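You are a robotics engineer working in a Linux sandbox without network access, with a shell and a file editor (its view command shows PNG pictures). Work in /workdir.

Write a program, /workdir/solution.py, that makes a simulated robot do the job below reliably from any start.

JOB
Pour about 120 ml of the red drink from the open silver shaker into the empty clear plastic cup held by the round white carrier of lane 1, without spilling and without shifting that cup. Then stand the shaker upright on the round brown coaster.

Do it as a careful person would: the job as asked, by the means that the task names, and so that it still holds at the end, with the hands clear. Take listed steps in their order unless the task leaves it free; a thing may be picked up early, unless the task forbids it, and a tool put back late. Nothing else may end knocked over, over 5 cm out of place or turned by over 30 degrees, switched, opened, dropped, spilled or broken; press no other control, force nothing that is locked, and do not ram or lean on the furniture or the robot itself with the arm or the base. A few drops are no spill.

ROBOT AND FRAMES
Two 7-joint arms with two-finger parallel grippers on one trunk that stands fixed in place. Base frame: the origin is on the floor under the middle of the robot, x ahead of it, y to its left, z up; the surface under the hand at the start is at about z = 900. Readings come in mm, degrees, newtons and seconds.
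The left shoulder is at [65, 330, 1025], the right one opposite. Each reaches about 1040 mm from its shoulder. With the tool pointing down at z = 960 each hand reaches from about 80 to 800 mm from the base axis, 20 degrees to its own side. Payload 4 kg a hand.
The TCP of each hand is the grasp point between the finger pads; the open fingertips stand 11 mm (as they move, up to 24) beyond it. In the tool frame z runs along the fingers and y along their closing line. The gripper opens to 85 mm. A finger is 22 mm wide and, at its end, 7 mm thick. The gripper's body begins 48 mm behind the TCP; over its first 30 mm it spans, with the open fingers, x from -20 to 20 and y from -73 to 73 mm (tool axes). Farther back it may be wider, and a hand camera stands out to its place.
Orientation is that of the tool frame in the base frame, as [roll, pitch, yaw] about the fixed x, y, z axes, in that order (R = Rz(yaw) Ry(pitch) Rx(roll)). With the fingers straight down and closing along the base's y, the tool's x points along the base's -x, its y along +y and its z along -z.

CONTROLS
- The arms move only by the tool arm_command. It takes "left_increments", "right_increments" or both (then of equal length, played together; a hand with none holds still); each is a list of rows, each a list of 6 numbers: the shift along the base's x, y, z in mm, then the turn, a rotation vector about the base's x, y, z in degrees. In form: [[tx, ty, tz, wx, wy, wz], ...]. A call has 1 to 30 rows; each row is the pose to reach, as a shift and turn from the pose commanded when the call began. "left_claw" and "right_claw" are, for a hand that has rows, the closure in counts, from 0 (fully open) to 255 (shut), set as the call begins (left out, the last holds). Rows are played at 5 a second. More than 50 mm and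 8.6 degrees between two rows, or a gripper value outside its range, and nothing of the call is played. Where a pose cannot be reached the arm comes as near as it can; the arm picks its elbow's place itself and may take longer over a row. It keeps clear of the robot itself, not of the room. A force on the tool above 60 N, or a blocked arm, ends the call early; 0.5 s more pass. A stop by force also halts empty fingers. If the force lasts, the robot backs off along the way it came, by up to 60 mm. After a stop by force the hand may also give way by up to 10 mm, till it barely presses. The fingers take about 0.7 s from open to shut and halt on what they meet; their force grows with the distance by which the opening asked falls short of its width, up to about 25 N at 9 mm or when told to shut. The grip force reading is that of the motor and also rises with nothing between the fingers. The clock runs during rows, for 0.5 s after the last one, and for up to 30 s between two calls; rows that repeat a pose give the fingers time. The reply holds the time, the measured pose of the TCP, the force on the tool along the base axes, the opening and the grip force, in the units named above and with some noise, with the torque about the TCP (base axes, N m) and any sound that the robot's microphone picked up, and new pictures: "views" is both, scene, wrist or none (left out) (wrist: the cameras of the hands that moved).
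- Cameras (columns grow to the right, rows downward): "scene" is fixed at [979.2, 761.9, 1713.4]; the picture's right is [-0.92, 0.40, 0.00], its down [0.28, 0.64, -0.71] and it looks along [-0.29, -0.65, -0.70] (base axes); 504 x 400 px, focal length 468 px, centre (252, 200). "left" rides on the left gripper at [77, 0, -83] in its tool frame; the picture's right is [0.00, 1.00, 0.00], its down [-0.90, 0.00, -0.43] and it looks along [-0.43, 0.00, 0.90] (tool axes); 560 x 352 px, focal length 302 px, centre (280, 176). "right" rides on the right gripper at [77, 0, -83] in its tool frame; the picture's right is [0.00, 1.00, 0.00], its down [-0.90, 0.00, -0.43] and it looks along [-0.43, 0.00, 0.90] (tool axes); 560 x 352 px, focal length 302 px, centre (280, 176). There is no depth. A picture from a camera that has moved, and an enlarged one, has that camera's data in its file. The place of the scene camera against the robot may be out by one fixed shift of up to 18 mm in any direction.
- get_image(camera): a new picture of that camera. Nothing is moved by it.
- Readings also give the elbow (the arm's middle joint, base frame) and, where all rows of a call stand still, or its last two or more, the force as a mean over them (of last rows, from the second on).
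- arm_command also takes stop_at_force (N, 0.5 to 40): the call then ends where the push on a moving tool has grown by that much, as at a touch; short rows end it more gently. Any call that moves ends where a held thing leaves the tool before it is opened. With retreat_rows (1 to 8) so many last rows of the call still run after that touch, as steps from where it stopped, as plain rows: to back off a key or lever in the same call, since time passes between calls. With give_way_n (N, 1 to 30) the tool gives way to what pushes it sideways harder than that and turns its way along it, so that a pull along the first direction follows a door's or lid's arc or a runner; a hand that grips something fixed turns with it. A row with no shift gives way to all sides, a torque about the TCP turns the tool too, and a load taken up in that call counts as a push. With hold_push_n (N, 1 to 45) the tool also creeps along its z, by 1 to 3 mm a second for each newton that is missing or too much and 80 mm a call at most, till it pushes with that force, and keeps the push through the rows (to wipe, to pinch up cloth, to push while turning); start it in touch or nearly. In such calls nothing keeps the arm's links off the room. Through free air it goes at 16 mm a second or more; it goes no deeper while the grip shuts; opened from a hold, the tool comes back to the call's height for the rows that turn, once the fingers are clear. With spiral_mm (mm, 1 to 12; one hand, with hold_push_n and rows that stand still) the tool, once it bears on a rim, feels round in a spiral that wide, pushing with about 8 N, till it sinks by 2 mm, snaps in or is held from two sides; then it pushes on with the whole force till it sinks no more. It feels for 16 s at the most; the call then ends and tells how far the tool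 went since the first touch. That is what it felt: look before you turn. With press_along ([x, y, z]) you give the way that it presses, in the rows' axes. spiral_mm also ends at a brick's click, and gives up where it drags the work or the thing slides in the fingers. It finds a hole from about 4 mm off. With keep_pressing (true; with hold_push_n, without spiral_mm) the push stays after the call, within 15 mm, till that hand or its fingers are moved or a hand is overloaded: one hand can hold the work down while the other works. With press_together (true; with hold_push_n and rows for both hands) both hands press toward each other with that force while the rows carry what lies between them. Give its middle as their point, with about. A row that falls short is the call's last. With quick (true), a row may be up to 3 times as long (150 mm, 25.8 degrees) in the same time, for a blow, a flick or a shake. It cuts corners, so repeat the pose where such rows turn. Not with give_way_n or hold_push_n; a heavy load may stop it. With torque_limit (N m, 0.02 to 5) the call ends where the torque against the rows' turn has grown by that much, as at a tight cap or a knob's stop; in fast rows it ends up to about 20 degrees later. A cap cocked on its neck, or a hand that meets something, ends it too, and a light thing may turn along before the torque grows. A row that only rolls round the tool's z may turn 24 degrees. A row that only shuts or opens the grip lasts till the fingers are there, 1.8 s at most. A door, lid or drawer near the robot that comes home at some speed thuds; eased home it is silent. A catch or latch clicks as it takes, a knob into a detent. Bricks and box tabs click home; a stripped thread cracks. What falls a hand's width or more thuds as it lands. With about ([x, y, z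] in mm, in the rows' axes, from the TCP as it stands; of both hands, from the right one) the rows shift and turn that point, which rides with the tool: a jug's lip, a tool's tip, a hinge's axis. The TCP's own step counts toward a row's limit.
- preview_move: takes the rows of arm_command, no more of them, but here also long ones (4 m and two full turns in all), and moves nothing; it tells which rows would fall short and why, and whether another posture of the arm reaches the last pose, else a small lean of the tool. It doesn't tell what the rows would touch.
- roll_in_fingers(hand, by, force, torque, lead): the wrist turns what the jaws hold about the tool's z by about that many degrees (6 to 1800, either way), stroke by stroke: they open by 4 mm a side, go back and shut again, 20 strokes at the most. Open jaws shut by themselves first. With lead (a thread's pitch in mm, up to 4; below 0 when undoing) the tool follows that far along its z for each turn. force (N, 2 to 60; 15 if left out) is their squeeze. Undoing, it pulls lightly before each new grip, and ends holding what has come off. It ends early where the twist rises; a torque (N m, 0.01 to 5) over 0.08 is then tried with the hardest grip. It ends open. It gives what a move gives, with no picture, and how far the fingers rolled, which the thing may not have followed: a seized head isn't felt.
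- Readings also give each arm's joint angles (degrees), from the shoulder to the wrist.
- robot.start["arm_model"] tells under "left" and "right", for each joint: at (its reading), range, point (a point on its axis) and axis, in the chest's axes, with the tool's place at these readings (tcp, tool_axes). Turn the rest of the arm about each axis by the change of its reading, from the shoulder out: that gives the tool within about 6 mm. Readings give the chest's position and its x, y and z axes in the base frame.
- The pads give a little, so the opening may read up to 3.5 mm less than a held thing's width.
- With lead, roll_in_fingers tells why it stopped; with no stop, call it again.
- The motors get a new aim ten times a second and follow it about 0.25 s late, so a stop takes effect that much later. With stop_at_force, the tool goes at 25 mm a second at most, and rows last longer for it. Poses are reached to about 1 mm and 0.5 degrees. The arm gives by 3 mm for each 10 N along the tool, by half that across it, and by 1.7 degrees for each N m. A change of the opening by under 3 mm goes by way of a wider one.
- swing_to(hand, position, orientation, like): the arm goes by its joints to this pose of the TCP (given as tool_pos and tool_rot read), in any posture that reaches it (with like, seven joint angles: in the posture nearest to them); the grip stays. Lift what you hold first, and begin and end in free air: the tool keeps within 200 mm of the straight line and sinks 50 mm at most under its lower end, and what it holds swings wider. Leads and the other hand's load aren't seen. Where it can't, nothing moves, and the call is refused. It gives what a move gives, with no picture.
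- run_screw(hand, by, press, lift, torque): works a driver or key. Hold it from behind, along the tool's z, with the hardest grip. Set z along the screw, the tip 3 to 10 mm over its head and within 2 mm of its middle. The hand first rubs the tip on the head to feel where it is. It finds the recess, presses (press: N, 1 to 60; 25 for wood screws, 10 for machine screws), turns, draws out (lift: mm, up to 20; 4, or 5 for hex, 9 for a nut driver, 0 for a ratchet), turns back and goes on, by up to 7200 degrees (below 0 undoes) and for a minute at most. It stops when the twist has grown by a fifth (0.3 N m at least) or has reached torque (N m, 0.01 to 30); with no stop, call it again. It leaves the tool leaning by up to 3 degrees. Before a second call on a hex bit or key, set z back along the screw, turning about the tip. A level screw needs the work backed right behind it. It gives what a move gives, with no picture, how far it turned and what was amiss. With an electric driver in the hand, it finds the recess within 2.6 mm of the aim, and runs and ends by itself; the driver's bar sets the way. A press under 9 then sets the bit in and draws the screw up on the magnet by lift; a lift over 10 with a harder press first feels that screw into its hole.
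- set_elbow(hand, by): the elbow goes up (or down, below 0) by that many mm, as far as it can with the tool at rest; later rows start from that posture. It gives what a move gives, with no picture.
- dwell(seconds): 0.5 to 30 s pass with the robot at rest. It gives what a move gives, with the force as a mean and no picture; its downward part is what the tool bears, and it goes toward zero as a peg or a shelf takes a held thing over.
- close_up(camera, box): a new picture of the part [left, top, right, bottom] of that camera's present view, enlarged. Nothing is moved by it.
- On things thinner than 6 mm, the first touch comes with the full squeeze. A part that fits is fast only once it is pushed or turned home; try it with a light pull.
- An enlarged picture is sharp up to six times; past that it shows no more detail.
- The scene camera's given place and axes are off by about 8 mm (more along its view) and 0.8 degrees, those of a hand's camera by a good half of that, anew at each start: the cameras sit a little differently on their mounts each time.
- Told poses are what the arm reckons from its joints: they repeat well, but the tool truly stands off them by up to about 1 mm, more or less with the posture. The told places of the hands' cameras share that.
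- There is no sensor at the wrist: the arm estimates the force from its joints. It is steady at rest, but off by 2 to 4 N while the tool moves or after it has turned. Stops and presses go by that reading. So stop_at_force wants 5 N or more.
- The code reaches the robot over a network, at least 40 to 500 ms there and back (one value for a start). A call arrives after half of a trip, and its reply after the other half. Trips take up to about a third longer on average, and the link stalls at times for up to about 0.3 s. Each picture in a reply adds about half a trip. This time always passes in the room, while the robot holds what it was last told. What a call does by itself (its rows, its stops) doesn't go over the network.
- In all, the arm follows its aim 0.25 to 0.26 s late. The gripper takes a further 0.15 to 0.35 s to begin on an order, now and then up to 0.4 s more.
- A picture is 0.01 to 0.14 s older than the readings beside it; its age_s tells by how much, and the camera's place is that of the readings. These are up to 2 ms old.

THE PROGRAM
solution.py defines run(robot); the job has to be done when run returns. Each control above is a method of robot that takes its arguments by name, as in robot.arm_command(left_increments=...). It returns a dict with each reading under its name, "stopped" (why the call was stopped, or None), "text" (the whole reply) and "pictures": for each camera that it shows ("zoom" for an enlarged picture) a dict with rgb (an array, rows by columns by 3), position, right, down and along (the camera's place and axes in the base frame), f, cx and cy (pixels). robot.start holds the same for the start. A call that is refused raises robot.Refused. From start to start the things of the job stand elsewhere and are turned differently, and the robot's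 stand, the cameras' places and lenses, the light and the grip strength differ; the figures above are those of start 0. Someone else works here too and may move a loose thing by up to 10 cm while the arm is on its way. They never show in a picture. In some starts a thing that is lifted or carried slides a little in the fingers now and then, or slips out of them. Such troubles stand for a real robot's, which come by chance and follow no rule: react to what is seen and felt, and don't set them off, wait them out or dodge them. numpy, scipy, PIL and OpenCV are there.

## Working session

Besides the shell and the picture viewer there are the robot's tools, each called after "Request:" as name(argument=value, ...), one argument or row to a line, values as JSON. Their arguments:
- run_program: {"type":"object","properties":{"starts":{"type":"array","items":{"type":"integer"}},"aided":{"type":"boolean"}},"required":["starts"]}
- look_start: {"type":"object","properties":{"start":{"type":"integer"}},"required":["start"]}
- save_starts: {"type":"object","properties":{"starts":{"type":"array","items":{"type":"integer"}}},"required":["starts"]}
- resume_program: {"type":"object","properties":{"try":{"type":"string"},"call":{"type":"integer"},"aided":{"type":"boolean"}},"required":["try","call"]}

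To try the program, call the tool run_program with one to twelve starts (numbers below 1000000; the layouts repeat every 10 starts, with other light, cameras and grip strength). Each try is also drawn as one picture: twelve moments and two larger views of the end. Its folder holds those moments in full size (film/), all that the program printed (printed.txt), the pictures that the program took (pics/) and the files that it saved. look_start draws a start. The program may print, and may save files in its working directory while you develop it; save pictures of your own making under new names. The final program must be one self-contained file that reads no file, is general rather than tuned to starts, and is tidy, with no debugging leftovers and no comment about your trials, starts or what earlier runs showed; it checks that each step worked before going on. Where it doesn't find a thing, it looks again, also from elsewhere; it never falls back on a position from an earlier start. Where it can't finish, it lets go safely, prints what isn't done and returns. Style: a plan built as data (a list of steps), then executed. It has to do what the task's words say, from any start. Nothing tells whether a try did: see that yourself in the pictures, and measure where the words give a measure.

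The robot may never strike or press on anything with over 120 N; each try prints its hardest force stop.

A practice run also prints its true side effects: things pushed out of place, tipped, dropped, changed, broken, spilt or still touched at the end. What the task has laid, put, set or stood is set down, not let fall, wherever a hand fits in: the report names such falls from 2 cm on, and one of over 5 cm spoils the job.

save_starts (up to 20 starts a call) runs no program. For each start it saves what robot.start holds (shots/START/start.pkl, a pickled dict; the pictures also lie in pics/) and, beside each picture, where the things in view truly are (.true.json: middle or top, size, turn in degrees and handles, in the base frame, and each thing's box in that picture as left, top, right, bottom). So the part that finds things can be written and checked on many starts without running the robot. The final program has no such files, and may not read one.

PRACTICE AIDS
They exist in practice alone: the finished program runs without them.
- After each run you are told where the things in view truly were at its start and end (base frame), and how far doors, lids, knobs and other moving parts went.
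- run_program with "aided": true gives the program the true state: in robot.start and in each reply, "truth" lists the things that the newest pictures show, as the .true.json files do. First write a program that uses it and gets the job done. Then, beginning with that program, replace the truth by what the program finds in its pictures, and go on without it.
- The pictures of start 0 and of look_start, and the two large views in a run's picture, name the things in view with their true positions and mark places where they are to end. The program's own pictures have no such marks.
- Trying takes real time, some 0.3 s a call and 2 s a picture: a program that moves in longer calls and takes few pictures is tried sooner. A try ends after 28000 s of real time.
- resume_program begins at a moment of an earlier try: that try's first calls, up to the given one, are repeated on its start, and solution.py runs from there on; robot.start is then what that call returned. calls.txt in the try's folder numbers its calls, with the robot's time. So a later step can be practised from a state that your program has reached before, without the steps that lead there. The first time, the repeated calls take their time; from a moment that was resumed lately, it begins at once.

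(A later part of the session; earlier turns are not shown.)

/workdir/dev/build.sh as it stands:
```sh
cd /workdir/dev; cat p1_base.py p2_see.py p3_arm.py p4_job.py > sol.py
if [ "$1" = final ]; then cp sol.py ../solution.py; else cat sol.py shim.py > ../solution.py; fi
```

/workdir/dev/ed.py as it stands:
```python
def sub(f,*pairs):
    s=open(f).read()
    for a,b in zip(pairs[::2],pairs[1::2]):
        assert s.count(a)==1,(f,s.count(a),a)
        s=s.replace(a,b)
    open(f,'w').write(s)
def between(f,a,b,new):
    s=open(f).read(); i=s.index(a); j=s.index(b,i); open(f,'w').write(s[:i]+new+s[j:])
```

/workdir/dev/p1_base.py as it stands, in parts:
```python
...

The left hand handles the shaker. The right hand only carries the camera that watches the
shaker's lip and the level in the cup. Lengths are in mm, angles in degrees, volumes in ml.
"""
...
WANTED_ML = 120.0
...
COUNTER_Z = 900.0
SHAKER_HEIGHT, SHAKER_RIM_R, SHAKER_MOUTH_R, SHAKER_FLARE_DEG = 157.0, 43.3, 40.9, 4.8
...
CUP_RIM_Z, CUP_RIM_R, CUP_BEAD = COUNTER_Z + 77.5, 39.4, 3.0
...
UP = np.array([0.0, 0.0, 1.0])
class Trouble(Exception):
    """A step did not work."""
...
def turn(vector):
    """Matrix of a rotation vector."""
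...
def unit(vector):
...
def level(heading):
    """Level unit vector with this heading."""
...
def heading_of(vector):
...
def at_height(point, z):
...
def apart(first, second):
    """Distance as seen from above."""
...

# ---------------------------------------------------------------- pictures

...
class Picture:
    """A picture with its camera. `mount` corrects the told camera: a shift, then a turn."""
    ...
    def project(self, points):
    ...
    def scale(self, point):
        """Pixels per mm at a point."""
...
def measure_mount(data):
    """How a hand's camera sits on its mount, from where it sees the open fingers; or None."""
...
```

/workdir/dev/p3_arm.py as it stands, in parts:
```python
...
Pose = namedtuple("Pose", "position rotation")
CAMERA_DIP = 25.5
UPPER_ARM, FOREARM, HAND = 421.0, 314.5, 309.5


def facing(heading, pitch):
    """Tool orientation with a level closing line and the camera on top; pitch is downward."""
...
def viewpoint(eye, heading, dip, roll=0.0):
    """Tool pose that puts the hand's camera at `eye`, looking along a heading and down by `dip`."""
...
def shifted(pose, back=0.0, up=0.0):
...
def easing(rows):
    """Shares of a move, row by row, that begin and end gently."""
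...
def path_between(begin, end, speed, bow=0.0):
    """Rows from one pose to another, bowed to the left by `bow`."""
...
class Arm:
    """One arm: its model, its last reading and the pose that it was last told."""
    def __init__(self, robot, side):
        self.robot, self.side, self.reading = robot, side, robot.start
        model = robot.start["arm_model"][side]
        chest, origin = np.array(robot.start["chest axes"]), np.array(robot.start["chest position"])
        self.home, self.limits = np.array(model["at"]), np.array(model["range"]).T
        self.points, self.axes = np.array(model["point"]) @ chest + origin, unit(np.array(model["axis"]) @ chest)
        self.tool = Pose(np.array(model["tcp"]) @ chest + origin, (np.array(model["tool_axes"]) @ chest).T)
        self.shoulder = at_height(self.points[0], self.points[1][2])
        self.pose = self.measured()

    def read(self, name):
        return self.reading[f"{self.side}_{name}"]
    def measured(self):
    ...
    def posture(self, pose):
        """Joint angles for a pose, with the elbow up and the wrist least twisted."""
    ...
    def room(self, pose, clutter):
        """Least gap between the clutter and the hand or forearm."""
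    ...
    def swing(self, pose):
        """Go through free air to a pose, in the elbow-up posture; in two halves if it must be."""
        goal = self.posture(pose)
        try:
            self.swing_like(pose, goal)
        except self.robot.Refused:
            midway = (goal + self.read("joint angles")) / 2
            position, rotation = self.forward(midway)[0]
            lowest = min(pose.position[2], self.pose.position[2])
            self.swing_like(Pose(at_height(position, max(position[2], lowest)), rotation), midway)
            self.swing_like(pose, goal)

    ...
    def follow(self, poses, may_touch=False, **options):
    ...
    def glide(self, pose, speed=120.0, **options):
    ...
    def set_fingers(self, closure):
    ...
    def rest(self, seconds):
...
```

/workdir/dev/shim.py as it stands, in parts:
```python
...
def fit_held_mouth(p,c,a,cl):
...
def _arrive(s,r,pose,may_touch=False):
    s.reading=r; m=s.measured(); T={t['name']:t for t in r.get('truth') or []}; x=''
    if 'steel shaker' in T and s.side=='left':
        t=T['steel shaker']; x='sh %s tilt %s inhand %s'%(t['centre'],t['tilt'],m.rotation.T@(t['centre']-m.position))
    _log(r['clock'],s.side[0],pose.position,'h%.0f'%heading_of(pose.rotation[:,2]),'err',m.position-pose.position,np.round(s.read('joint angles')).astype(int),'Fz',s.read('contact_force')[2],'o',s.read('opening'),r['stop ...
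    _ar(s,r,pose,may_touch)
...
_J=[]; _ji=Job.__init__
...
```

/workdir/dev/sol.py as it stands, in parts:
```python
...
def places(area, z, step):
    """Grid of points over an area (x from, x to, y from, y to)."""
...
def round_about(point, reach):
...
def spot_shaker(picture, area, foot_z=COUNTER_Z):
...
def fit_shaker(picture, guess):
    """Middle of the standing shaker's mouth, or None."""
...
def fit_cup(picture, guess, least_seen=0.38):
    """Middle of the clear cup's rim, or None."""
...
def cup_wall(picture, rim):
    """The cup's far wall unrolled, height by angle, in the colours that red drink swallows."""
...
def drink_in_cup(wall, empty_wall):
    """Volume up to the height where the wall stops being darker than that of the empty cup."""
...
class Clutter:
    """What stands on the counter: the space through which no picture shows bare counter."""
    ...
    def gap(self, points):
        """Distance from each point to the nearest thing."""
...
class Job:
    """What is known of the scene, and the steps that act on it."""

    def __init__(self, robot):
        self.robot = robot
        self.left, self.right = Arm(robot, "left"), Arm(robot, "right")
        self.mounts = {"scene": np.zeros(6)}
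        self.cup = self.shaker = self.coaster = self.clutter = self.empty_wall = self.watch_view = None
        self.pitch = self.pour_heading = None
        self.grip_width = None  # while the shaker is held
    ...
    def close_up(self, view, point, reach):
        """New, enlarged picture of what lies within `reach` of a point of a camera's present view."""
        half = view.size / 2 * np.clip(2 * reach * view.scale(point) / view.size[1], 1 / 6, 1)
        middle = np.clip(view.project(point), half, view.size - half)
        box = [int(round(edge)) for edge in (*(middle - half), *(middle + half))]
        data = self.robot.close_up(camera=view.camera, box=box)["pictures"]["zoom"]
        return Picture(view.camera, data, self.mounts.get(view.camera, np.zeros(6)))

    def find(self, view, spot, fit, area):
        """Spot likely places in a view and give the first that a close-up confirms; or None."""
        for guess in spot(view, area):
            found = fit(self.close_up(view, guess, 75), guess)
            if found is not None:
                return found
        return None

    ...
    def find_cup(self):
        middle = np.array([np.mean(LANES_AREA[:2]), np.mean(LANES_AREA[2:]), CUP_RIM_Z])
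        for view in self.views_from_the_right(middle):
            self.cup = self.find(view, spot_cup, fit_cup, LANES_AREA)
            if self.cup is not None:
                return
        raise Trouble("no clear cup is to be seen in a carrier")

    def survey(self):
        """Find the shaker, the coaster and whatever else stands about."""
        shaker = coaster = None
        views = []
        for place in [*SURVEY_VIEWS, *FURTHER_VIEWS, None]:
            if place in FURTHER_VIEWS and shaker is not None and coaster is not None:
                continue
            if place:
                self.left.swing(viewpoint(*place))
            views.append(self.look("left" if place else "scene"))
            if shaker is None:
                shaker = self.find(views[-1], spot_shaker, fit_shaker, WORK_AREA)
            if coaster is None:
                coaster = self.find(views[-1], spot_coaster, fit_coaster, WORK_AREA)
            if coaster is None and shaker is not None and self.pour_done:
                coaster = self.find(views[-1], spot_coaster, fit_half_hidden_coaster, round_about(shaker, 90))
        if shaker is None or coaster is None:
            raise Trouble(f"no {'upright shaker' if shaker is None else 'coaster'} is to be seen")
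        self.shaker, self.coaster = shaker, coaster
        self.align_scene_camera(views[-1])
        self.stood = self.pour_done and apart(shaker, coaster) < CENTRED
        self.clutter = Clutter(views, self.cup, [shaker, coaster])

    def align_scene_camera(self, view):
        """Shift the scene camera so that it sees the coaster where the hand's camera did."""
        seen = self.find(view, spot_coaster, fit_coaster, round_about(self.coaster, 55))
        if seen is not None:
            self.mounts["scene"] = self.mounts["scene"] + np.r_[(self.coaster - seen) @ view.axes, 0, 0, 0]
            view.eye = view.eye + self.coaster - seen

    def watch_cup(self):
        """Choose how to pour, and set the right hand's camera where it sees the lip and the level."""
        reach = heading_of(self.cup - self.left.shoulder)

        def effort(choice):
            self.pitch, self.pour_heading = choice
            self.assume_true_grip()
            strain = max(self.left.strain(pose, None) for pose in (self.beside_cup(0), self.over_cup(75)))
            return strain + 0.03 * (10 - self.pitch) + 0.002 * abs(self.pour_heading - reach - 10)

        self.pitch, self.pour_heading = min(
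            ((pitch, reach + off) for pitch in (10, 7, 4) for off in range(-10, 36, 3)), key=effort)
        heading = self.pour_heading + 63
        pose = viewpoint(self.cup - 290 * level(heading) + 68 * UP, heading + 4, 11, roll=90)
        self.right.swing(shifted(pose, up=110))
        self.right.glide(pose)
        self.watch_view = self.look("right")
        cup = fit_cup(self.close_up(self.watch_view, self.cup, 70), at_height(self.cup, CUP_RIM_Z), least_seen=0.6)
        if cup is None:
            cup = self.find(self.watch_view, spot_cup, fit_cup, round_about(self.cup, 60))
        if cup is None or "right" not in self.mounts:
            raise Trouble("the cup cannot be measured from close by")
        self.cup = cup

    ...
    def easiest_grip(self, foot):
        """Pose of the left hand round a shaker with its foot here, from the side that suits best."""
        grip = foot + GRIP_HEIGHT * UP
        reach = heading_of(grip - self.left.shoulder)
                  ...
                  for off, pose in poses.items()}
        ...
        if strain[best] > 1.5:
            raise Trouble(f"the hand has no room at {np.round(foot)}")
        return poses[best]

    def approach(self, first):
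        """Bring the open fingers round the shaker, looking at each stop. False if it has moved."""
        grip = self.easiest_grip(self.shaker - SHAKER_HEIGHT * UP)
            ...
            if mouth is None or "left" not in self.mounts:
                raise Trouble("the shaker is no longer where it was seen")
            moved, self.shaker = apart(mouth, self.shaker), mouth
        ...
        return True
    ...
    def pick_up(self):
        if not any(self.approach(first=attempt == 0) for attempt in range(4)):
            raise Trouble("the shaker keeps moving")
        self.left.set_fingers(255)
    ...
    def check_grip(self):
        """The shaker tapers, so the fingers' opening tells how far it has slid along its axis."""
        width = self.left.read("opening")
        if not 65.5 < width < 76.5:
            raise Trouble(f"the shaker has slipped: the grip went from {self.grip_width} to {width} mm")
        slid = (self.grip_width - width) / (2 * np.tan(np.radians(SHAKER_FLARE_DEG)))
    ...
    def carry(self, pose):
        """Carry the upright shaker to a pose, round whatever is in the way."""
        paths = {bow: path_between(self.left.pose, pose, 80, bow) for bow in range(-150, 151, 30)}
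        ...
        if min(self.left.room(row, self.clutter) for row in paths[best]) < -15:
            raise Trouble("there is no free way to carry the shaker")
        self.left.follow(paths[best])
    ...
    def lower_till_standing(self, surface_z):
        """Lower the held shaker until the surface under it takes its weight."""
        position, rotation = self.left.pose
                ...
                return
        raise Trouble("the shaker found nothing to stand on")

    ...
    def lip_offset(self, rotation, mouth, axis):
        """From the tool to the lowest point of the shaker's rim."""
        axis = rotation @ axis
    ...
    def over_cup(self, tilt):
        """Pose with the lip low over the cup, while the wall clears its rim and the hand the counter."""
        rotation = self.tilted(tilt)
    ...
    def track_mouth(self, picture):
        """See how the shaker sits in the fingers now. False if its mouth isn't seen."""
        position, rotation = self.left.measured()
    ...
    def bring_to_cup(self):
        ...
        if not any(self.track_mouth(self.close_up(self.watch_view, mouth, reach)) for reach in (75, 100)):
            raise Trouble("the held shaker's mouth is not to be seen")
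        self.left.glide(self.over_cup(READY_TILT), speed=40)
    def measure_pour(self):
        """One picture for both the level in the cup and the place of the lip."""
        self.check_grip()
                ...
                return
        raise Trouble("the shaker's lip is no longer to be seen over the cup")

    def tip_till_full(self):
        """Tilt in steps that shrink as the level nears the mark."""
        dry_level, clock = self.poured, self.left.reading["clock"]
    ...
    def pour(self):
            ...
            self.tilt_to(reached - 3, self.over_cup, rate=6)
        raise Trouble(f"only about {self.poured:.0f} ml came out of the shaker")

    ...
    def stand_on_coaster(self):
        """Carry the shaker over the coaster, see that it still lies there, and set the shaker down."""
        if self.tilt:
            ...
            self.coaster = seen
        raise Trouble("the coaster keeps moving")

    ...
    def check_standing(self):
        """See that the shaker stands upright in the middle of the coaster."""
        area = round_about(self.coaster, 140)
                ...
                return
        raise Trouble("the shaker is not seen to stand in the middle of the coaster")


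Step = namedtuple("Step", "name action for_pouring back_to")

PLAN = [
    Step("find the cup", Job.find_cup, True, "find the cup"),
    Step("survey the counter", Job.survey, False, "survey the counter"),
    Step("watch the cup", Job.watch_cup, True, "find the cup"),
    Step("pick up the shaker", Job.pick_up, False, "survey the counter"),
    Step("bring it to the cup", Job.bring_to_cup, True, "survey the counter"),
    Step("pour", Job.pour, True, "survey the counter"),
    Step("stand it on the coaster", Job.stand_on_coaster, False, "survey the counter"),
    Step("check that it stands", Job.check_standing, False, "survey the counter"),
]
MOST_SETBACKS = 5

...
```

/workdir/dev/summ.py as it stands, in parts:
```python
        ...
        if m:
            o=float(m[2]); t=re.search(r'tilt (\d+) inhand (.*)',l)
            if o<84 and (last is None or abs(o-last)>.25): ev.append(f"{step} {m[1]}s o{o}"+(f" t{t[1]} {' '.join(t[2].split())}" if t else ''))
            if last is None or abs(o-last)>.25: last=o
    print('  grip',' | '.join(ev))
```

View /workdir/pics/a8.png

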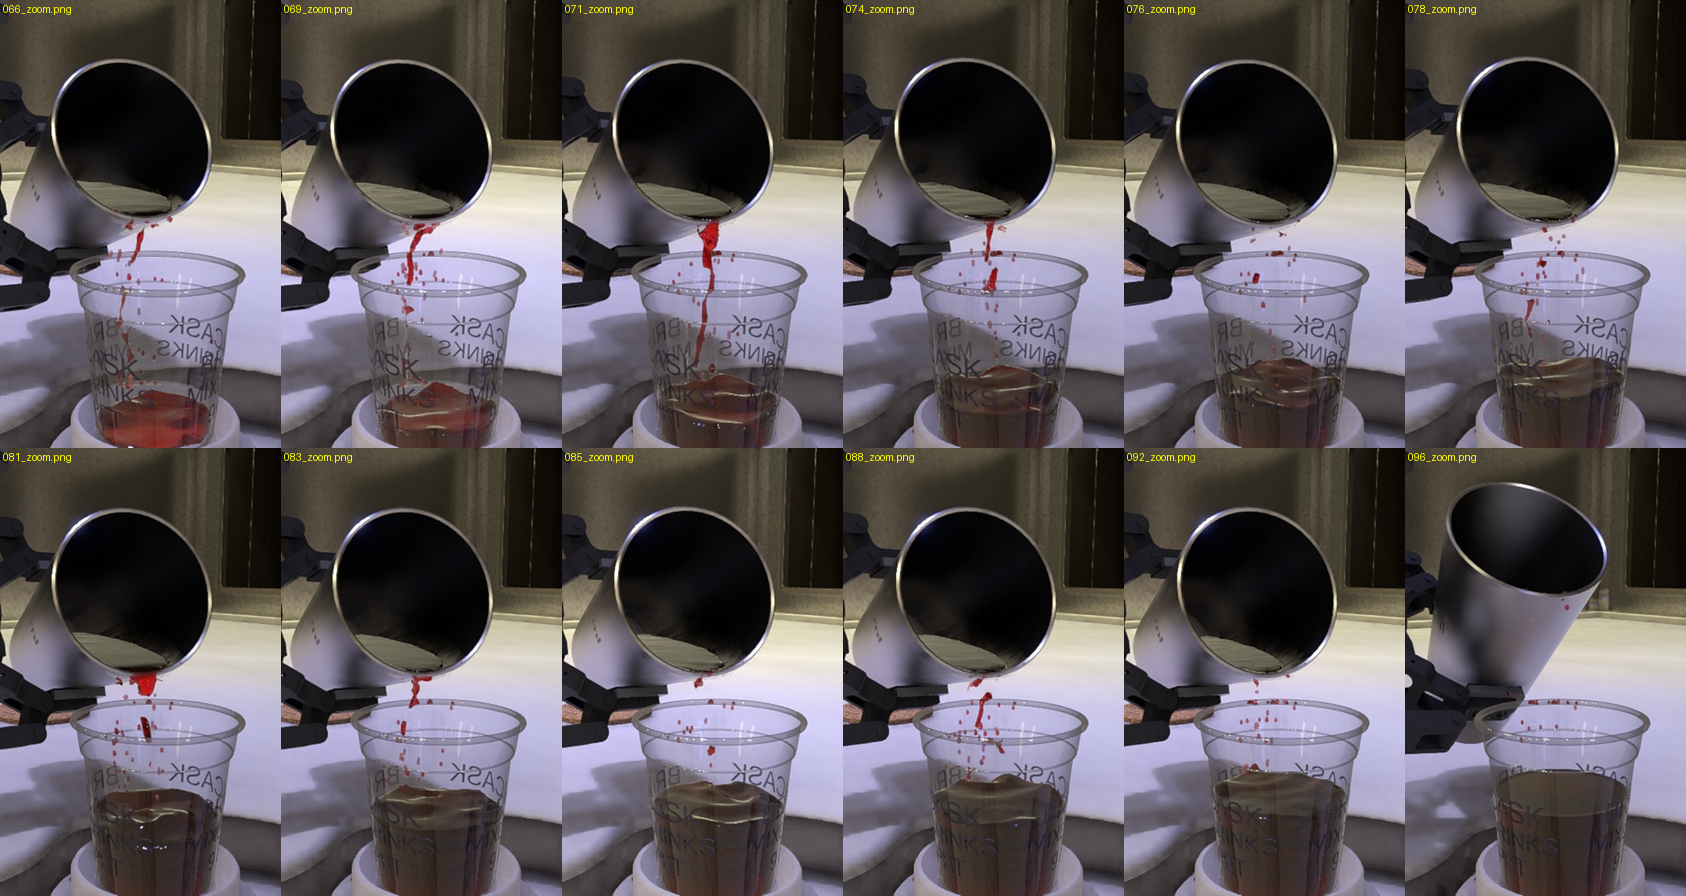

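```bash
cd /workdir/dev; cp p4_job.py p4_old.txt; python3 - <<'EOF'
from ed import *
sub('p1_base.py','''The left hand handles the shaker. The right hand only carries the camera that watches the
shaker's lip and the level in the cup. Lengths are in mm, angles in degrees, volumes in ml.''',
'''One hand pours while the other hand's camera watches the shaker's lip and the level in the cup.
Where a place is too far for one arm, the shaker goes to the other by way of the counter.
Lengths are in mm, angles in degrees, volumes in ml.''')
sub('p3_arm.py','''UPPER_ARM, FOREARM, HAND = 421.0, 314.5, 309.5
''','''UPPER_ARM, FOREARM, HAND = 421.0, 314.5, 309.5
STRONG_REACH = 940.0  # farther out than this, the shoulder barely bears the shaker
''',
'''        self.pose = self.measured()

    def read(''','''        self.outward = np.sign(self.shoulder[1])
        self.pose = self.measured()

    def reach(self, point):
        return apart(point, self.shoulder)

    def read(''',
'''        goal = self.posture(pose)
        try:''','''        goal = self.posture(pose)
        if self.pose.position[2] < COUNTER_Z + 200:
            self.glide(shifted(self.pose, back=40, up=COUNTER_Z + 245 - self.pose.position[2]))
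        try:''')
EOF
cat > p4_job.py <<'EOF'


# ---------------------------------------------------------------- the job

WORK_AREA = (250, 1250, -250, 750)
LANES_AREA = (650, 1250, -450, 250)
# Views of the left hand's camera (eye, heading, dip): those always taken, and those for a second look.
SURVEY_VIEWS = [((420, 150, 1430), 0, 80), ((600, 300, 1400), 0, 65), ((420, 520, 1430), 0, 80)]
FURTHER_VIEWS = [((560, 560, 1380), 25, 65), ((560, 50, 1380), -25, 65)]
# Places of a wrist from which its hand's camera overlooks the counter, clear of the other arm.
LOOKOUTS = {"right": [(440, -440, 1190), (500, -280, 1330), (620, -480, 1230)],
            "left": [(380, 580, 1470), (320, 380, 1540), (520, 560, 1450)]}

GRIP_HEIGHT, GRIP_PITCH = 64.0, 10.0
CARRY_LIFT = 28.0
APPROACH = [(105, 170), (105, 70), (55, 60)]  # stops on the way to the grip: back, up
STAND_OFF, STAND_BACK = 160.0, 50.0  # from the cup to the shaker, where it begins to tilt
READY_TILT, LAST_TILT = 44.0, 92.0
# How far the lip is past the cup's middle at each tilt: a slow stream curls back under the lip.
LIP_TILTS, LIP_PAST = (READY_TILT, 60.0), (-15.0, 7.0)
LIP_GAP = 10.0  # between the shaker's wall and the cup's rim
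CENTRED = 16.0  # the shaker's whole foot is then on the coaster
ML_PER_DEGREE = 13.5
RUN_ON_S, CUT_OFF_S = 2.0, 0.7  # the flow lasts this long after tilting stops, and after tilting back


def middle_of(area):
    return np.array([np.mean(area[:2]), np.mean(area[2:]), CUP_RIM_Z])


class Job:
    """What is known of the scene, and the steps that act on it."""

    def __init__(self, robot):
        self.robot = robot
        self.left, self.right = self.arms = Arm(robot, "left"), Arm(robot, "right")
        self.hand, self.helper = self.arms  # the arm that handles the shaker, and the other
        self.mounts = {"scene": np.zeros(6)}
        self.cup = self.shaker = self.coaster = self.clutter = self.empty_wall = self.watch_view = None
        self.grip_width = None  # while the shaker is held
        self.mouth = self.axis = None  # of the held shaker, in the tool frame
        self.pour_heading = self.aside = None  # of the pouring hand; from the cup towards the shaker
        self.tilt = 0.0
        self.poured, self.pour_done, self.stood = 0.0, False, False

    def other(self, arm):
        return self.right if arm is self.left else self.left

    # ------------------------------------------------------------ looking

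    def look(self, camera):
        data = self.robot.get_image(camera=camera)["pictures"][camera]
        if camera not in self.mounts and (mount := measure_mount(data)) is not None:
            self.mounts[camera] = mount
        return Picture(camera, data, self.mounts.get(camera, np.zeros(6)))

    def close_up(self, view, point, reach):
        """New, enlarged picture of what lies within `reach` of a point of a camera's present view."""
        half = view.size / 2 * np.clip(2 * reach * view.scale(point) / view.size[1], 1 / 6, 1)
        middle = np.clip(view.project(point), half, view.size - half)
        box = [int(round(edge)) for edge in (*(middle - half), *(middle + half))]
        data = self.robot.close_up(camera=view.camera, box=box)["pictures"]["zoom"]
        return Picture(view.camera, data, self.mounts.get(view.camera, np.zeros(6)))

    def find(self, view, spot, fit, area):
        """Spot likely places in a view and give the first that a close-up confirms; or None."""
        for guess in spot(view, area):
            found = fit(self.close_up(view, guess, 75), guess)
            if found is not None:
                return found
        return None

    @staticmethod
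    def go_to_lookout(arm, target, number=0):
        wrist = np.array(LOOKOUTS[arm.side][number], float)
        dip = np.degrees(np.arctan2(wrist[2] - target[2], max(apart(wrist, target) - 230, 150)))
        rotation = facing(np.clip(heading_of(target - wrist), -75, 75), np.clip(dip - CAMERA_DIP, 5, 45))
        if np.linalg.norm(wrist + HAND * rotation[:, 2] - arm.pose.position) > 1:
            arm.swing(Pose(wrist + HAND * rotation[:, 2], rotation))

    def views_of(self, target, arm):
        """Views of a place from an arm's lookouts and from the scene camera, one by one."""
        for number in range(len(LOOKOUTS[arm.side])):
            self.go_to_lookout(arm, target, number)
            yield self.look(arm.side)
            if number > 0:
                yield self.look("scene")

    def find_cup(self):
        for view in self.views_of(middle_of(LANES_AREA), self.right):
            cup = self.find(view, spot_cup, fit_cup, LANES_AREA)
            if cup is not None:
                self.cup = cup
                return
        raise Trouble("no clear cup is to be seen in a carrier")

    def survey(self):
        """Find the shaker, the coaster and whatever else stands about."""
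        self.go_to_lookout(self.right, middle_of(LANES_AREA))
        shaker = coaster = None
        views = []
        for place in [*SURVEY_VIEWS, *FURTHER_VIEWS, None]:
            if place in FURTHER_VIEWS and shaker is not None and coaster is not None:
                continue
            if place:
                self.left.swing(viewpoint(*place))
            views.append(self.look("left" if place else "scene"))
            if shaker is None:
                shaker = self.find(views[-1], spot_shaker, fit_shaker, WORK_AREA)
            if coaster is None:
                coaster = self.find(views[-1], spot_coaster, fit_coaster, WORK_AREA)
            if coaster is None and shaker is not None and self.pour_done:
                coaster = self.find(views[-1], spot_coaster, fit_half_hidden_coaster, round_about(shaker, 90))
        if shaker is None or coaster is None:
            raise Trouble(f"no {'upright shaker' if shaker is None else 'coaster'} is to be seen")
        self.shaker, self.coaster = shaker, coaster
        self.align_scene_camera(views[-1])
        self.stood = self.pour_done and apart(shaker, coaster) < CENTRED
        self.clutter = Clutter(views, self.cup, [shaker, coaster])

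    def align_scene_camera(self, view):
        """Shift the scene camera so that it sees the coaster where the hand's camera did."""
        seen = self.find(view, spot_coaster, fit_coaster, round_about(self.coaster, 55))
        if seen is not None:
            self.mounts["scene"] = self.mounts["scene"] + np.r_[(self.coaster - seen) @ view.axes, 0, 0, 0]
            view.eye = view.eye + self.coaster - seen

    # ------------------------------------------------------------ handling the shaker

    def easiest_grip(self, foot):
        """Pose of the hand round a shaker with its foot here, from the side that suits best."""
        grip = foot + GRIP_HEIGHT * UP
        straight = heading_of(grip - self.hand.shoulder)
        poses = {off: Pose(grip, facing(straight + off, GRIP_PITCH)) for off in range(-84, 85, 4)}
        strain = {off: max(self.hand.strain(shifted(pose, *stop), self.clutter) for stop in [(0, 0), *APPROACH])
                  for off, pose in poses.items()}
        best = min(poses, key=lambda off: strain[off] + 0.002 * abs(off) + 0.001 * abs(straight + off))
        if strain[best] > 1.5:
            raise Trouble(f"the hand has no room at {np.round(foot)}")
        return poses[best]

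    def approach(self, first):
        """Bring the open fingers round the shaker, looking at each stop. False if it has moved."""
        grip = self.easiest_grip(self.shaker - SHAKER_HEIGHT * UP)
        for number, stop in enumerate(APPROACH):
            (self.hand.swing if first and not number else self.hand.glide)(shifted(grip, *stop))
            view = self.look(self.hand.side)
            mouth = next((fit_shaker(view, guess) for guess in spot_shaker(view, round_about(self.shaker, 140))), None)
            if mouth is None or view.camera not in self.mounts:
                raise Trouble("the shaker is no longer where it was seen")
            moved, self.shaker = apart(mouth, self.shaker), mouth
            if moved > (8 if number else 25):
                self.hand.glide(shifted(grip, *APPROACH[0]))
                return False
            grip = Pose(mouth - (SHAKER_HEIGHT - GRIP_HEIGHT) * UP, grip.rotation)
        self.hand.glide(grip, speed=50)
        return True

    def pick_up(self, arm):
        self.hand, self.helper = arm, self.other(arm)
        self.go_to_lookout(self.helper, self.coaster)
        if not any(self.approach(first=attempt == 0) for attempt in range(4)):
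            raise Trouble("the shaker keeps moving")
        arm.set_fingers(255)
        if not 66 < arm.read("opening") < 77:
            raise Trouble(f"the fingers shut to {arm.read('opening')} mm, which is not the shaker's width")
        self.grip_width, self.stood = arm.read("opening"), False
        self.axis = arm.pose.rotation.T @ UP
        self.mouth = (SHAKER_HEIGHT - GRIP_HEIGHT) * self.axis
        arm.glide(shifted(arm.pose, up=CARRY_LIFT), speed=30)
        self.check_grip()

    def take_with(self, arm):
        """Get the shaker into this arm's hand; the other first stands it within reach if it must."""
        if self.grip_width is None and arm.reach(self.shaker) > max(STRONG_REACH, self.other(arm).reach(self.shaker)):
            self.pick_up(self.other(arm))
        if self.grip_width is not None and self.hand is not arm:
            self.hover_over(self.common_ground())
            self.lower_till_standing(COUNTER_Z)
            self.release()
        if self.grip_width is None:
            self.pick_up(arm)

    def common_ground(self):
        """A free place on the counter beside the lanes that both arms reach with ease."""
        spots = places((550, 851, self.cup[1] + 200, self.cup[1] + 451), COUNTER_Z, 25).reshape(-1, 3)
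        free = np.minimum(self.clutter.gap(spots), [apart(spot, self.coaster) for spot in spots])
        far = np.array([max(arm.reach(spot) for arm in self.arms) for spot in spots])
        near = np.array([min(arm.reach(spot) for arm in self.arms) for spot in spots])
        return spots[np.argmax(np.minimum(free, 220) - np.maximum(far, 850) + 0.3 * np.minimum(near, 680))]

    def check_grip(self):
        """The shaker tapers, so the fingers' opening tells how far it has slid along its axis."""
        width = self.hand.read("opening")
        if not 65.5 < width < 76.5:
            raise Trouble(f"the shaker has slipped: the grip went from {self.grip_width} to {width} mm")
        slid = (self.grip_width - width) / (2 * np.tan(np.radians(SHAKER_FLARE_DEG)))
        if abs(slid) > 5:
            self.mouth, self.grip_width = self.mouth + slid * self.axis, width

    def carry(self, pose):
        """Carry the upright shaker to a pose, round whatever is in the way."""
        paths = {bow: path_between(self.hand.pose, pose, 80, bow) for bow in range(-150, 151, 30)}
        best = min(paths, key=lambda bow: 0.0003 * abs(bow)
                   + np.mean([self.hand.strain(row, self.clutter) for row in paths[bow]]))
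        if min(self.hand.room(row, self.clutter) for row in paths[best]) < -15:
            raise Trouble("there is no free way to carry the shaker")
        self.hand.follow(paths[best])
        self.check_grip()

    def hover_over(self, place):
        rotation = self.easiest_grip(place).rotation
        foot = rotation @ (self.mouth - SHAKER_HEIGHT * self.axis)
        self.carry(Pose(at_height(place, COUNTER_Z + CARRY_LIFT) - foot, rotation))

    def held_mouth(self):
        return self.hand.pose.position + self.hand.pose.rotation @ self.mouth

    def lower_till_standing(self, surface_z):
        """Lower the held shaker until the surface under it takes its weight."""
        hanging = self.hand.read("contact_force")[2]
        for drop in (max(self.held_mouth()[2] - SHAKER_HEIGHT - surface_z, 0) + 3, 4, 4, 4, 4):
            aim = shifted(self.hand.pose, up=-drop)
            self.hand.glide(aim, speed=12, may_touch=True, stop_at_force=7)
            held_up = self.hand.measured().position[2] - aim.position[2]
            if held_up > 1.5 and (held_up > 4 or self.hand.read("contact_force")[2] > hanging + 2):
                self.shaker = at_height(self.held_mouth(), surface_z + SHAKER_HEIGHT)
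                return
        raise Trouble("the shaker found nothing to stand on")

    def release(self):
        """Open the hand and draw it back and up."""
        self.hand.set_fingers(0)
        self.grip_width = None
        grip = self.hand.pose
        if grip.position[2] < COUNTER_Z + SHAKER_HEIGHT + 40:
            back = APPROACH[0][0] if apart(grip.position, self.shaker) < 70 else 0
            self.hand.glide(shifted(grip, back, 35), speed=60)
            self.hand.glide(shifted(grip, back, APPROACH[0][1]))

    def let_go_safely(self):
        """From any state: right the shaker, stand it on free counter and clear the hand."""
        if self.tilt:
            self.leave_cup()
        if self.grip_width is not None:
            self.shaker = self.held_mouth()
            if self.hand.read("opening") > 50:
                if self.shaker[1] < self.cup[1] + Clutter.LANE_STRIP:
                    self.go_to_lookout(self.helper, self.coaster)
                    self.hover_over(self.common_ground())
                self.lower_till_standing(COUNTER_Z)
        self.release()

    # ------------------------------------------------------------ pouring

    def take_for_pouring(self):
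        """Take the shaker with an arm that is strong enough over the cup, passing it as seldom as may be."""
        def drawbacks(arm):
            passes = sum(arm.reach(thing) > STRONG_REACH for thing in (self.shaker, self.coaster))
            return max(arm.reach(self.cup) - 35, STRONG_REACH), passes, arm.reach(self.cup)

        self.take_with(min(self.arms, key=drawbacks))

    def bring_to_cup(self):
        self.pour_heading = heading_of(self.cup - self.hand.shoulder) + 18 * self.hand.outward
        self.aside = level(self.pour_heading + 90 * self.hand.outward)
        self.carry(self.beside_cup(0))

    def watch_cup(self):
        """Set the helper's camera where it will see the lip and the level, and measure the cup from there."""
        side = self.hand.outward
        heading = self.pour_heading + 63 * side
        pose = viewpoint(self.cup - 290 * level(heading) + 68 * UP, heading + 4 * side, 11, roll=90 * side)
        if self.helper.room(pose, self.clutter) < 0:
            raise Trouble("there is no room for the camera beside the cup")
        self.helper.swing(shifted(pose, up=110))
        self.helper.glide(pose)
        self.watch_view = self.look(self.helper.side)
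        cup = fit_cup(self.close_up(self.watch_view, self.cup, 70), at_height(self.cup, CUP_RIM_Z), least_seen=0.6)
        if cup is None:
            cup = self.find(self.watch_view, spot_cup, fit_cup, round_about(self.cup, 60))
        if cup is None or self.helper.side not in self.mounts:
            raise Trouble("the cup cannot be measured from close by")
        self.cup = cup

    def tilted(self, tilt):
        return turn(tilt * np.cross(self.aside, UP)) @ facing(self.pour_heading, GRIP_PITCH)

    def beside_cup(self, tilt):
        place = self.cup + STAND_OFF * self.aside - STAND_BACK * level(self.pour_heading)
        return Pose(at_height(place, COUNTER_Z + GRIP_HEIGHT + CARRY_LIFT + tilt / 4), self.tilted(tilt))

    @staticmethod
    def lip_offset(rotation, mouth, axis):
        """From the tool to the lowest point of the shaker's rim."""
        axis = rotation @ axis
        return rotation @ mouth + SHAKER_RIM_R * unit(axis[2] * axis - UP)

    def over_cup(self, tilt):
        """Pose with the lip low over the cup, while the wall clears its rim and the hand the counter."""
        rotation, past = self.tilted(tilt), np.interp(tilt, LIP_TILTS, LIP_PAST)
        wall_drop = (CUP_RIM_R + CUP_BEAD / 2 + past) / np.tan(np.radians(min(tilt + SHAKER_FLARE_DEG, 90)))
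        lip = self.cup - past * self.aside + (LIP_GAP + wall_drop) * UP
        position = lip - self.lip_offset(rotation, self.mouth, self.axis)
        return Pose(at_height(position, max(position[2], COUNTER_Z + 97)), rotation)

    def tilt_to(self, tilt, pose_at, rate=15.0):
        begin, self.tilt = self.tilt, max(tilt, self.tilt)
        self.hand.follow([pose_at(begin + share * (tilt - begin)) for share in easing(5 * abs(tilt - begin) / rate)])
        self.tilt = tilt

    def track_mouth(self, picture):
        """See how the shaker sits in the fingers now. False if its mouth isn't seen."""
        position, rotation = self.hand.measured()
        seen = fit_held_mouth(picture, position + rotation @ self.mouth, rotation @ self.axis, rotation[:, 1])
        if seen is None:
            return False
        mouth, axis = rotation.T @ (seen[0] - position), rotation.T @ seen[1]
        if np.linalg.norm(self.lip_offset(rotation, mouth, axis) - self.lip_offset(rotation, self.mouth, self.axis)) > 3:
            self.mouth, self.axis = mouth, axis
        return True

    def lean_over_cup(self):
        self.tilt_to(READY_TILT, self.beside_cup)
        self.check_grip()
        if not any(self.track_mouth(self.close_up(self.watch_view, self.held_mouth(), reach)) for reach in (75, 100)):
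            raise Trouble("the held shaker's mouth is not to be seen")
        self.hand.glide(self.over_cup(READY_TILT), speed=40)

    def measure_pour(self):
        """One picture for both the level in the cup and the place of the lip."""
        self.check_grip()
        for _ in range(3):
            picture = self.close_up(self.watch_view, self.cup + 22 * UP + 10 * self.aside, 72)
            wall = cup_wall(picture, self.cup)
            if self.empty_wall is None:
                self.empty_wall = wall
            self.poured = drink_in_cup(wall, self.empty_wall)
            if self.track_mouth(picture):
                return
        raise Trouble("the shaker's lip is no longer to be seen over the cup")

    def tip_till_full(self):
        """Tilt in steps that shrink as the level nears the mark."""
        dry_level, clock = self.poured, self.hand.reading["clock"]
        flow = 0.0
        while WANTED_ML - self.poured - CUT_OFF_S * flow > 2.0 and self.tilt < LAST_TILT:
            missing = WANTED_ML - self.poured - RUN_ON_S * flow
            flowing = self.poured > dry_level + 3
            step = np.clip(0.5 * missing / ML_PER_DEGREE, *((0.1, 1.0) if flowing else (0.5, 2.0)))
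            before, then = self.poured, clock
            self.tilt_to(self.tilt + step, self.over_cup)
            self.measure_pour()
            clock = self.hand.reading["clock"]
            flow = max(self.poured - before, 0) / (clock - then)

    def pour(self):
        self.measure_pour()
        for _ in range(3):
            self.tip_till_full()
            reached = self.tilt
            self.stop_flow()
            self.hand.rest(1.5)
            self.measure_pour()
            if self.poured > WANTED_ML - 9:
                self.pour_done = True
                self.leave_cup()
                return
            self.tilt_to(reached - 3, self.over_cup, rate=6)
        raise Trouble(f"only about {self.poured:.0f} ml came out of the shaker")

    def stop_flow(self):
        shares = np.sin(np.linspace(0, np.pi / 2, 13)[1:])
        self.hand.follow([self.over_cup(self.tilt + share * (READY_TILT - self.tilt)) for share in shares])
        self.tilt = READY_TILT

    def leave_cup(self):
        if self.tilt > READY_TILT:
            self.stop_flow()
        self.hand.glide(self.beside_cup(self.tilt), speed=50)
        self.tilt_to(0, self.beside_cup)

    # ------------------------------------------------------------ putting the shaker away

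    def take_for_coaster(self):
        """Keep the shaker in the same hand unless the coaster is too far for that arm."""
        self.go_to_lookout(self.helper, self.coaster)
        self.take_with(min((self.hand, self.helper), key=lambda arm: max(arm.reach(self.coaster), STRONG_REACH)))

    def stand_on_coaster(self):
        """Carry the shaker over the coaster, see that it still lies there, and set the shaker down."""
        for _ in range(4):
            self.take_for_coaster()
            short = np.clip(self.hand.reach(self.coaster) - STRONG_REACH - 40, 0, CENTRED / 2)
            self.hover_over(self.coaster - short * level(heading_of(self.coaster - self.hand.shoulder)))
            area = round_about(self.coaster, 160)
            sightings = ((view.camera, self.find(view, spot_coaster, fit_half_hidden_coaster, area))
                         for view in self.views_of(self.coaster, self.helper))
            camera, seen = next((sighting for sighting in sightings if sighting[1] is not None), (None, None))
            # A coaster that no view shows lies hidden under the hand.
            if seen is None or apart(seen, self.coaster) < (25 if camera == "scene" else 15):
                self.lower_till_standing(self.coaster[2])
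                self.release()
                return
            self.coaster = seen
        raise Trouble("the coaster keeps moving")

    def check_standing(self):
        """See that the shaker stands upright in the middle of the coaster."""
        area = round_about(self.coaster, 140)
        for view in self.views_of(self.coaster, self.helper):
            mouth = self.find(view, spot_shaker_on_coaster, fit_shaker, area)
            coaster = self.find(view, spot_coaster, fit_half_hidden_coaster, area)
            if mouth is not None and coaster is not None and apart(mouth, coaster) < CENTRED:
                self.stood = True
                return
        raise Trouble("the shaker is not seen to stand in the middle of the coaster")


Step = namedtuple("Step", "name action for_pouring back_to")

PLAN = [
    Step("find the cup", Job.find_cup, True, "find the cup"),
    Step("survey the counter", Job.survey, False, "survey the counter"),
    Step("take the shaker", Job.take_for_pouring, True, "survey the counter"),
    Step("bring it to the cup", Job.bring_to_cup, True, "survey the counter"),
    Step("watch the cup", Job.watch_cup, True, "find the cup"),
    Step("lean it over the cup", Job.lean_over_cup, True, "survey the counter"),
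    Step("pour", Job.pour, True, "survey the counter"),
    Step("stand it on the coaster", Job.stand_on_coaster, False, "survey the counter"),
    Step("check that it stands", Job.check_standing, False, "survey the counter"),
]
EOF
python3 - <<'EOF'
s=open('/workdir/dev/p4_old.txt').read()
open('/workdir/dev/p4_job.py','a').write(s[s.index('MOST_SETBACKS = 5'):])
from ed import *
sub('shim.py',"if 'steel shaker' in T and s.side=='left':","if 'steel shaker' in T and s is _J[0].hand:")
sub('summ.py',"([\\d.]+) l .* o","([\\d.]+) [lr] .* o",
"o=float(m[2]); t=","o=float(m[2])\n            if o>84: continue\n            t=")
EOF
sh build.sh; python3 -c "import sol"
```

```text
(no output)
```

Request:
run_program(
  starts=[9,8,0,5],
  aided=true,
)

```text
start 9: the program ran to its end; ended at 167 s after 102 calls; force stops 0; side effects: none; picture: runs/008_start9/film.png
truly, at the start (base frame, mm): steel shaker middle [576.0, 326.0, 979.0], turned -145.0 degrees; plastic cup middle [990.0, -124.0, 937.0], turned -28.0 degrees; coaster middle [760.0, 135.0, 903.0], turned 43.0 degrees; first lane key middle [295.0, -118.0, 904.0], slid to -0.0 (shut 0.0, open 3.0); cup of red drink middle [538.0, 555.0, 941.0], turned -70.0 degrees; second lane key middle [295.0, -387.0, 904.0], slid to -0.0 (shut 0.0, open 3.0)
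truly, at the end (base frame, mm): steel shaker middle [752.0, 141.0, 985.0], turned -172.0 degrees; plastic cup middle [991.0, -122.0, 937.0], turned -33.0 degrees; coaster middle [760.0, 135.0, 903.0], turned 43.0 degrees; cup of red drink middle [538.0, 555.0, 941.0], turned -70.0 degrees
truly, parts that move: first lane key slides from 0 (shut) to 3 (open) mm: -0 at the start, -0 to -0 on the way, -0 at the end; second lane key slides from 0 (shut) to 3 (open) mm: -0 at the start, -0 to -0 on the way, -0 at the end; second cup carrier slides from 0 (shut) to 609 (open) mm: 0 at the start, 0 to 0 on the way, 0 at the end; first cup carrier slides from 0 (shut) to 641 (open) mm: 0 at the start, 0 to 0 on the way, -0 at the end; third cup carrier slides from 0 (shut) to 591 (open) mm: 0 at the start, 0 to 0 on the way, 0 at the end
The cup holds about 126 ml.
The shaker stands on the coaster.

start 8: the program ran to its end; ended at 182 s after 108 calls; force stops 0; side effects: none; picture: runs/008_start8/film.png
truly, at the start (base frame, mm): steel shaker middle [689.0, 297.0, 979.0], turned 176.0 degrees; plastic cup middle [990.0, -74.0, 937.0], turned -28.0 degrees; coaster middle [819.0, 362.0, 903.0], turned 135.0 degrees; first lane key middle [295.0, -68.0, 904.0], slid to -0.0 (shut 0.0, open 3.0); second lane key middle [295.0, -337.0, 904.0], slid to -0.0 (shut 0.0, open 3.0)
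truly, at the end (base frame, mm): steel shaker middle [825.0, 364.0, 985.0], turned -113.0 degrees; plastic cup middle [990.0, -73.0, 937.0], turned -28.0 degrees; coaster middle [819.0, 362.0, 903.0], turned 135.0 degrees; first lane key middle [295.0, -68.0, 904.0], slid to -0.0 (shut 0.0, open 3.0); second lane key middle [295.0, -337.0, 904.0], slid to -0.0 (shut 0.0, open 3.0); cup of red drink middle [575.0, 674.0, 941.0], turned -70.0 degrees
truly, parts that move: first lane key slides from 0 (shut) to 3 (open) mm: -0 at the start, -0 to -0 on the way, -0 at the end; second lane key slides from 0 (shut) to 3 (open) mm: -0 at the start, -0 to -0 on the way, -0 at the end; second cup carrier slides from 0 (shut) to 609 (open) mm: 0 at the start, 0 to 0 on the way, 0 at the end; first cup carrier slides from 0 (shut) to 641 (open) mm: 0 at the start, 0 to 0 on the way, -0 at the end; third cup carrier slides from 0 (shut) to 591 (open) mm: 0 at the start, 0 to 0 on the way, 0 at the end
The cup holds about 119 ml.
The shaker stands on the coaster.

start 0: the program ran to its end; ended at 193 s after 100 calls; force stops 0; side effects: none; picture: runs/008_start0/film.png
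truly, at the start (base frame, mm): steel shaker middle [775.0, 391.0, 979.0], turned -124.0 degrees; plastic cup middle [940.0, -74.0, 937.0], turned -28.0 degrees; coaster middle [1067.0, 258.0, 903.0], turned -115.0 degrees; first lane key middle [245.0, -68.0, 904.0], slid to -0.0 (shut 0.0, open 3.0); second lane key middle [245.0, -337.0, 904.0], slid to -0.0 (shut 0.0, open 3.0)
truly, at the end (base frame, mm): steel shaker middle [1056.0, 260.0, 985.0], turned -88.0 degrees; plastic cup middle [940.0, -74.0, 937.0], turned -28.0 degrees; coaster middle [1067.0, 258.0, 903.0], turned -114.0 degrees; first cup carrier middle [940.0, -74.0, 868.0], slid to 0.0 (shut 0.0, open 641.0)
truly, parts that move: first lane key slides from 0 (shut) to 3 (open) mm: -0 at the start, -0 to -0 on the way, -0 at the end; second lane key slides from 0 (shut) to 3 (open) mm: -0 at the start, -0 to -0 on the way, -0 at the end; second cup carrier slides from 0 (shut) to 609 (open) mm: 0 at the start, 0 to 0 on the way, 0 at the end; first cup carrier slides from 0 (shut) to 641 (open) mm: 0 at the start, 0 to 0 on the way, 0 at the end; third cup carrier slides from 0 (shut) to 591 (open) mm: 0 at the start, 0 to 0 on the way, 0 at the end
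The cup holds about 121 ml.
The shaker stands on the coaster.

start 5: the program ran to its end; ended at 148 s after 90 calls; force stops 0; side effects: none; picture: runs/008_start5/film.png
truly, at the start (base frame, mm): steel shaker middle [625.0, 271.0, 979.0], turned 84.0 degrees; plastic cup middle [940.0, -124.0, 937.0], turned -28.0 degrees; coaster middle [425.0, 222.0, 903.0], turned -67.0 degrees; cup of red drink middle [409.0, 555.0, 941.0], turned -70.0 degrees; first lane key middle [245.0, -118.0, 904.0], slid to -0.0 (shut 0.0, open 3.0); second lane key middle [245.0, -387.0, 904.0], slid to -0.0 (shut 0.0, open 3.0)
truly, at the end (base frame, mm): steel shaker middle [424.0, 220.0, 985.0], turned 111.0 degrees; plastic cup middle [940.0, -124.0, 937.0], turned -28.0 degrees; coaster middle [425.0, 222.0, 903.0], turned -67.0 degrees; first lane key middle [245.0, -118.0, 904.0], slid to -0.0 (shut 0.0, open 3.0); cup of red drink middle [409.0, 555.0, 941.0], turned -70.0 degrees
truly, parts that move: first lane key slides from 0 (shut) to 3 (open) mm: -0 at the start, -0 to -0 on the way, -0 at the end; second lane key slides from 0 (shut) to 3 (open) mm: -0 at the start, -0 to -0 on the way, -0 at the end; second cup carrier slides from 0 (shut) to 609 (open) mm: 0 at the start, 0 to 0 on the way, 0 at the end; first cup carrier slides from 0 (shut) to 641 (open) mm: 0 at the start, 0 to 0 on the way, 0 at the end; third cup carrier slides from 0 (shut) to 591 (open) mm: 0 at the start, 0 to 0 on the way, 0 at the end
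The cup holds about 113 ml.
The shaker stands on the coaster.
```

```bash
cd /workdir/dev; python3 summ.py 008; cd ../runs/008_start9; grep -A14 '== watch' log.txt | cut -c1-190; grep held log.txt | cut -c10-70 | tail -n +6; cd pics; Z=($(ls *zoom.png)); n=${#Z[@]}; echo $n; python3 /workdir/dev/rmont.py /workdir/pics/a9.png 6 0.75 ${Z[5]} ${Z[6]} ${Z[9]} ${Z[11]} ${Z[13]} ${Z[14]} ${Z[16]} ${Z[18]} ${Z[20]} ${Z[22]} ${Z[$((n-5))]} ${Z[$((n-4))]}
```

```text
# 008_start0
  seen cup:.64,.82 sha:.99,1.0,.89,.69,.71,.6,.85 coa:1.0,1.0,.69,.72,.71
  held min 0.83  pour 66.0:19 67.0:28 68.0:47 69.0:54 70.0:68 71.0:80 72.0:96 72.4:108 72.5:117 44.0:121
  grip take 64.5s o71.6 t0 [14. -0.4 0.2]
# 008_start5
  seen cup:.6,.81 sha:1.0,1.0,.97,.88,.96 coa:1.0,1.0,.72,.69
  held min 0.85  pour 58.0:20 59.0:50 61.9:52 66.0:20 67.0:32 68.0:34 69.0:44 70.0:58 71.0:72 72.0:91 72.3:108 44.0:112
  grip take 45.0s o72.8 t0 [14.1 0.1 -1.1] | stand 136.4s o72.5 t0 [15.6 0.4 -0.8]
# 008_start8
  seen cup:.69,.85 sha:.96,1.0,.97,.94,1.0,.88,.81,.88 coa:.94,.82,.78,.76
  held min 0.75  pour 66.0:28 67.0:31 68.0:39 69.0:40 70.0:74 70.1:90 70.3:87 71.3:104 71.4:114 44.0:119
  grip take 59.4s o71.6 t0 [16. -1.5 -0.6] | take 61.7s o75.6 t2 [-12.5 0.4 -0. ] | stand 156.9s o72.8 t0 [12.1 0.7 0.2]
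# 008_start9
  seen cup:.62,.82 sha:1.0,.99,.92,.81,.94 coa:1.0,1.0,.61,.69
  held min 0.47  pour 50.0:1 56.0:1 58.0:2 60.0:4 60.0:6 60.0:6 61.0:1 63.0:14 64.0:14 71.0:15 72.0:30 73.0:34 74.0:59 75.0:35 76.0:90 76.1:92 77.0:100 77.4:111 77.5:119 44.0:126
  grip take 59.9s o72.4 t0 [13.2 0.9 -1.8] | bring 68.4s o76.4 t4 [-17.4 -1. 2.1] | stand 155.6s o75.2 t0 [-12.2 0.8 2.2]
== watch the cup
72.3 l [ 885.8   35.6 1134.1] h-47 err [ 0.2  0.  -0.6] [   6   50    0   59   82  -40 -157] Fz 0.7 o 85.3  
74.0 l [ 885.8   35.6 1024.1] h-47 err [-0.5  0.5 -0.3] [   5   58   -4   65   70  -41 -136] Fz 0.3 o 85.3  
    fit_cup left [ 991.9 -124.6  978. ] 0.82
== lean it over the cup
78.4 r [ 926.9 -279.  1003. ] h-12 err [-0.1  0.  -0.1] [ 35  64  48  78 -28 -25  25] Fz -3.3 o 76.4  sh [925.0, -290.0, 989.0] tilt 40 inhand [-17.6  -1.7   2.3]
    held None 0.5 tilt 44.0 ml 0.0
    held (array([-12.8,   2.7,   8.8]), 0.2) 0.68 tilt 44.0 ml 0.0
82.9 r [ 981.9 -202.9  997. ] h-12 err [-0.1  0.1 -0.7] [ 41  80  71  58 -55  -3  28] Fz -2.0 o 76.4  sh [980.0, -214.0, 983.0] tilt 40 inhand [-17.3  -1.1   2.3]
== pour
    held (array([ 1.8,  0.3, -0.2]), 0.0) 0.56 tilt 44.0 ml 0.0
85.5 r [ 982.1 -200.7  997. ] h-13 err [ 0.4 -0.5  0.1] [ 41  81  74  57 -55  -1  28] Fz -2.9 o 76.4  sh [981.0, -213.0, 984.0] tilt 42 inhand [-17.4  -1.2   2.8]
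    held None 0.5 tilt 46.0 ml 0.0
    held (array([ 1.1,  0.6, -0.2]), 0.4) 0.57 tilt 46.0 ml 0.0
88.8 r [ 982.3 -198.4  999.7] h-13 err [-0.   0.8  0.6] [ 42  82  76  56 -56   0  28] Fz -2.2 o 76.4  sh [981.0, -210.0, 988.0] tilt 44 inhand [-17.2  -0.8   2.9]
None 0.54 tilt 48.0 ml 0.0
(array([ 1.4,  0.3, -0.3]), -0.1) 0.57 tilt 48.0 ml 0.0
(array([ 1.8,  0.1, -1.2]), 0.3) 0.65 tilt 50.0 ml 1.1
(array([ 1.2,  0.2, -0.9]), 0.4) 0.65 tilt 52.0 ml 0.0
(array([ 2.1,  0.4, -1.1]), 0.4) 0.58 tilt 54.0 ml 0.0
(array([ 1.5,  0.6, -0.9]), 0.5) 0.62 tilt 56.0 ml 1.1
(array([ 0.1,  1.1, -0.1]), 0.7) 0.56 tilt 58.0 ml 2.9
None 0.54 tilt 60.0 ml 4.0
None 0.47 tilt 60.0 ml 6.4
(array([-1.8,  1.9,  1.9]), 0.8) 0.58 tilt 60.0 ml 6.4
(array([-5.5,  1.6,  3.3]), 1.5) 0.71 tilt 61.0 ml 1.1
(array([ 0.3, -0.1, -1.7]), 0.1) 0.69 tilt 63.0 ml 14.7
(array([ 8.6, -2.4, -6.9]), -1.8) 0.68 tilt 64.0 ml 14.7
(array([-0.3, -0.3, -0.2]), -0.1) 0.67 tilt 65.0 ml 0.0
(array([ 0.6, -0.7, -0.7]), -0.0) 0.6 tilt 67.0 ml 0.0
(array([-0.2, -0.2, -0.8]), 0.5) 0.64 tilt 69.0 ml 0.0
(array([-1.2, -0.3, -0.3]), 0.9) 0.69 tilt 71.0 ml 15.9
(array([-1.6, -0.4,  0. ]), 1.4) 0.65 tilt 72.0 ml 30.3
(array([ 1.7, -1.8, -1.7]), 0.5) 0.75 tilt 73.0 ml 34.2
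(array([-1.5,  1. ,  1.3]), 0.3) 0.67 tilt 74.0 ml 59.9
(array([-1.3,  1. ,  0.8]), 0.3) 0.78 tilt 75.0 ml 35.5
(array([-2.8,  1.4,  1.5]), 1.2) 0.69 tilt 76.0 ml 90.0
(array([ 0.3, -0.2, -0.6]), 0.0) 0.72 tilt 76.1 ml 92.3
(array([ 0.8, -0.6, -0.7]), -0.2) 0.72 tilt 77.0 ml 100.9
(array([-0.2, -0.3, -0.3]), 0.2) 0.78 tilt 77.4 ml 111.2
(array([ 2.6, -1. , -1.3]), -0.7) 0.76 tilt 77.5 ml 119.4
(array([-0.2,  1.3,  3.7]), -1.3) 0.58 tilt 44.0 ml 126.0
40
```

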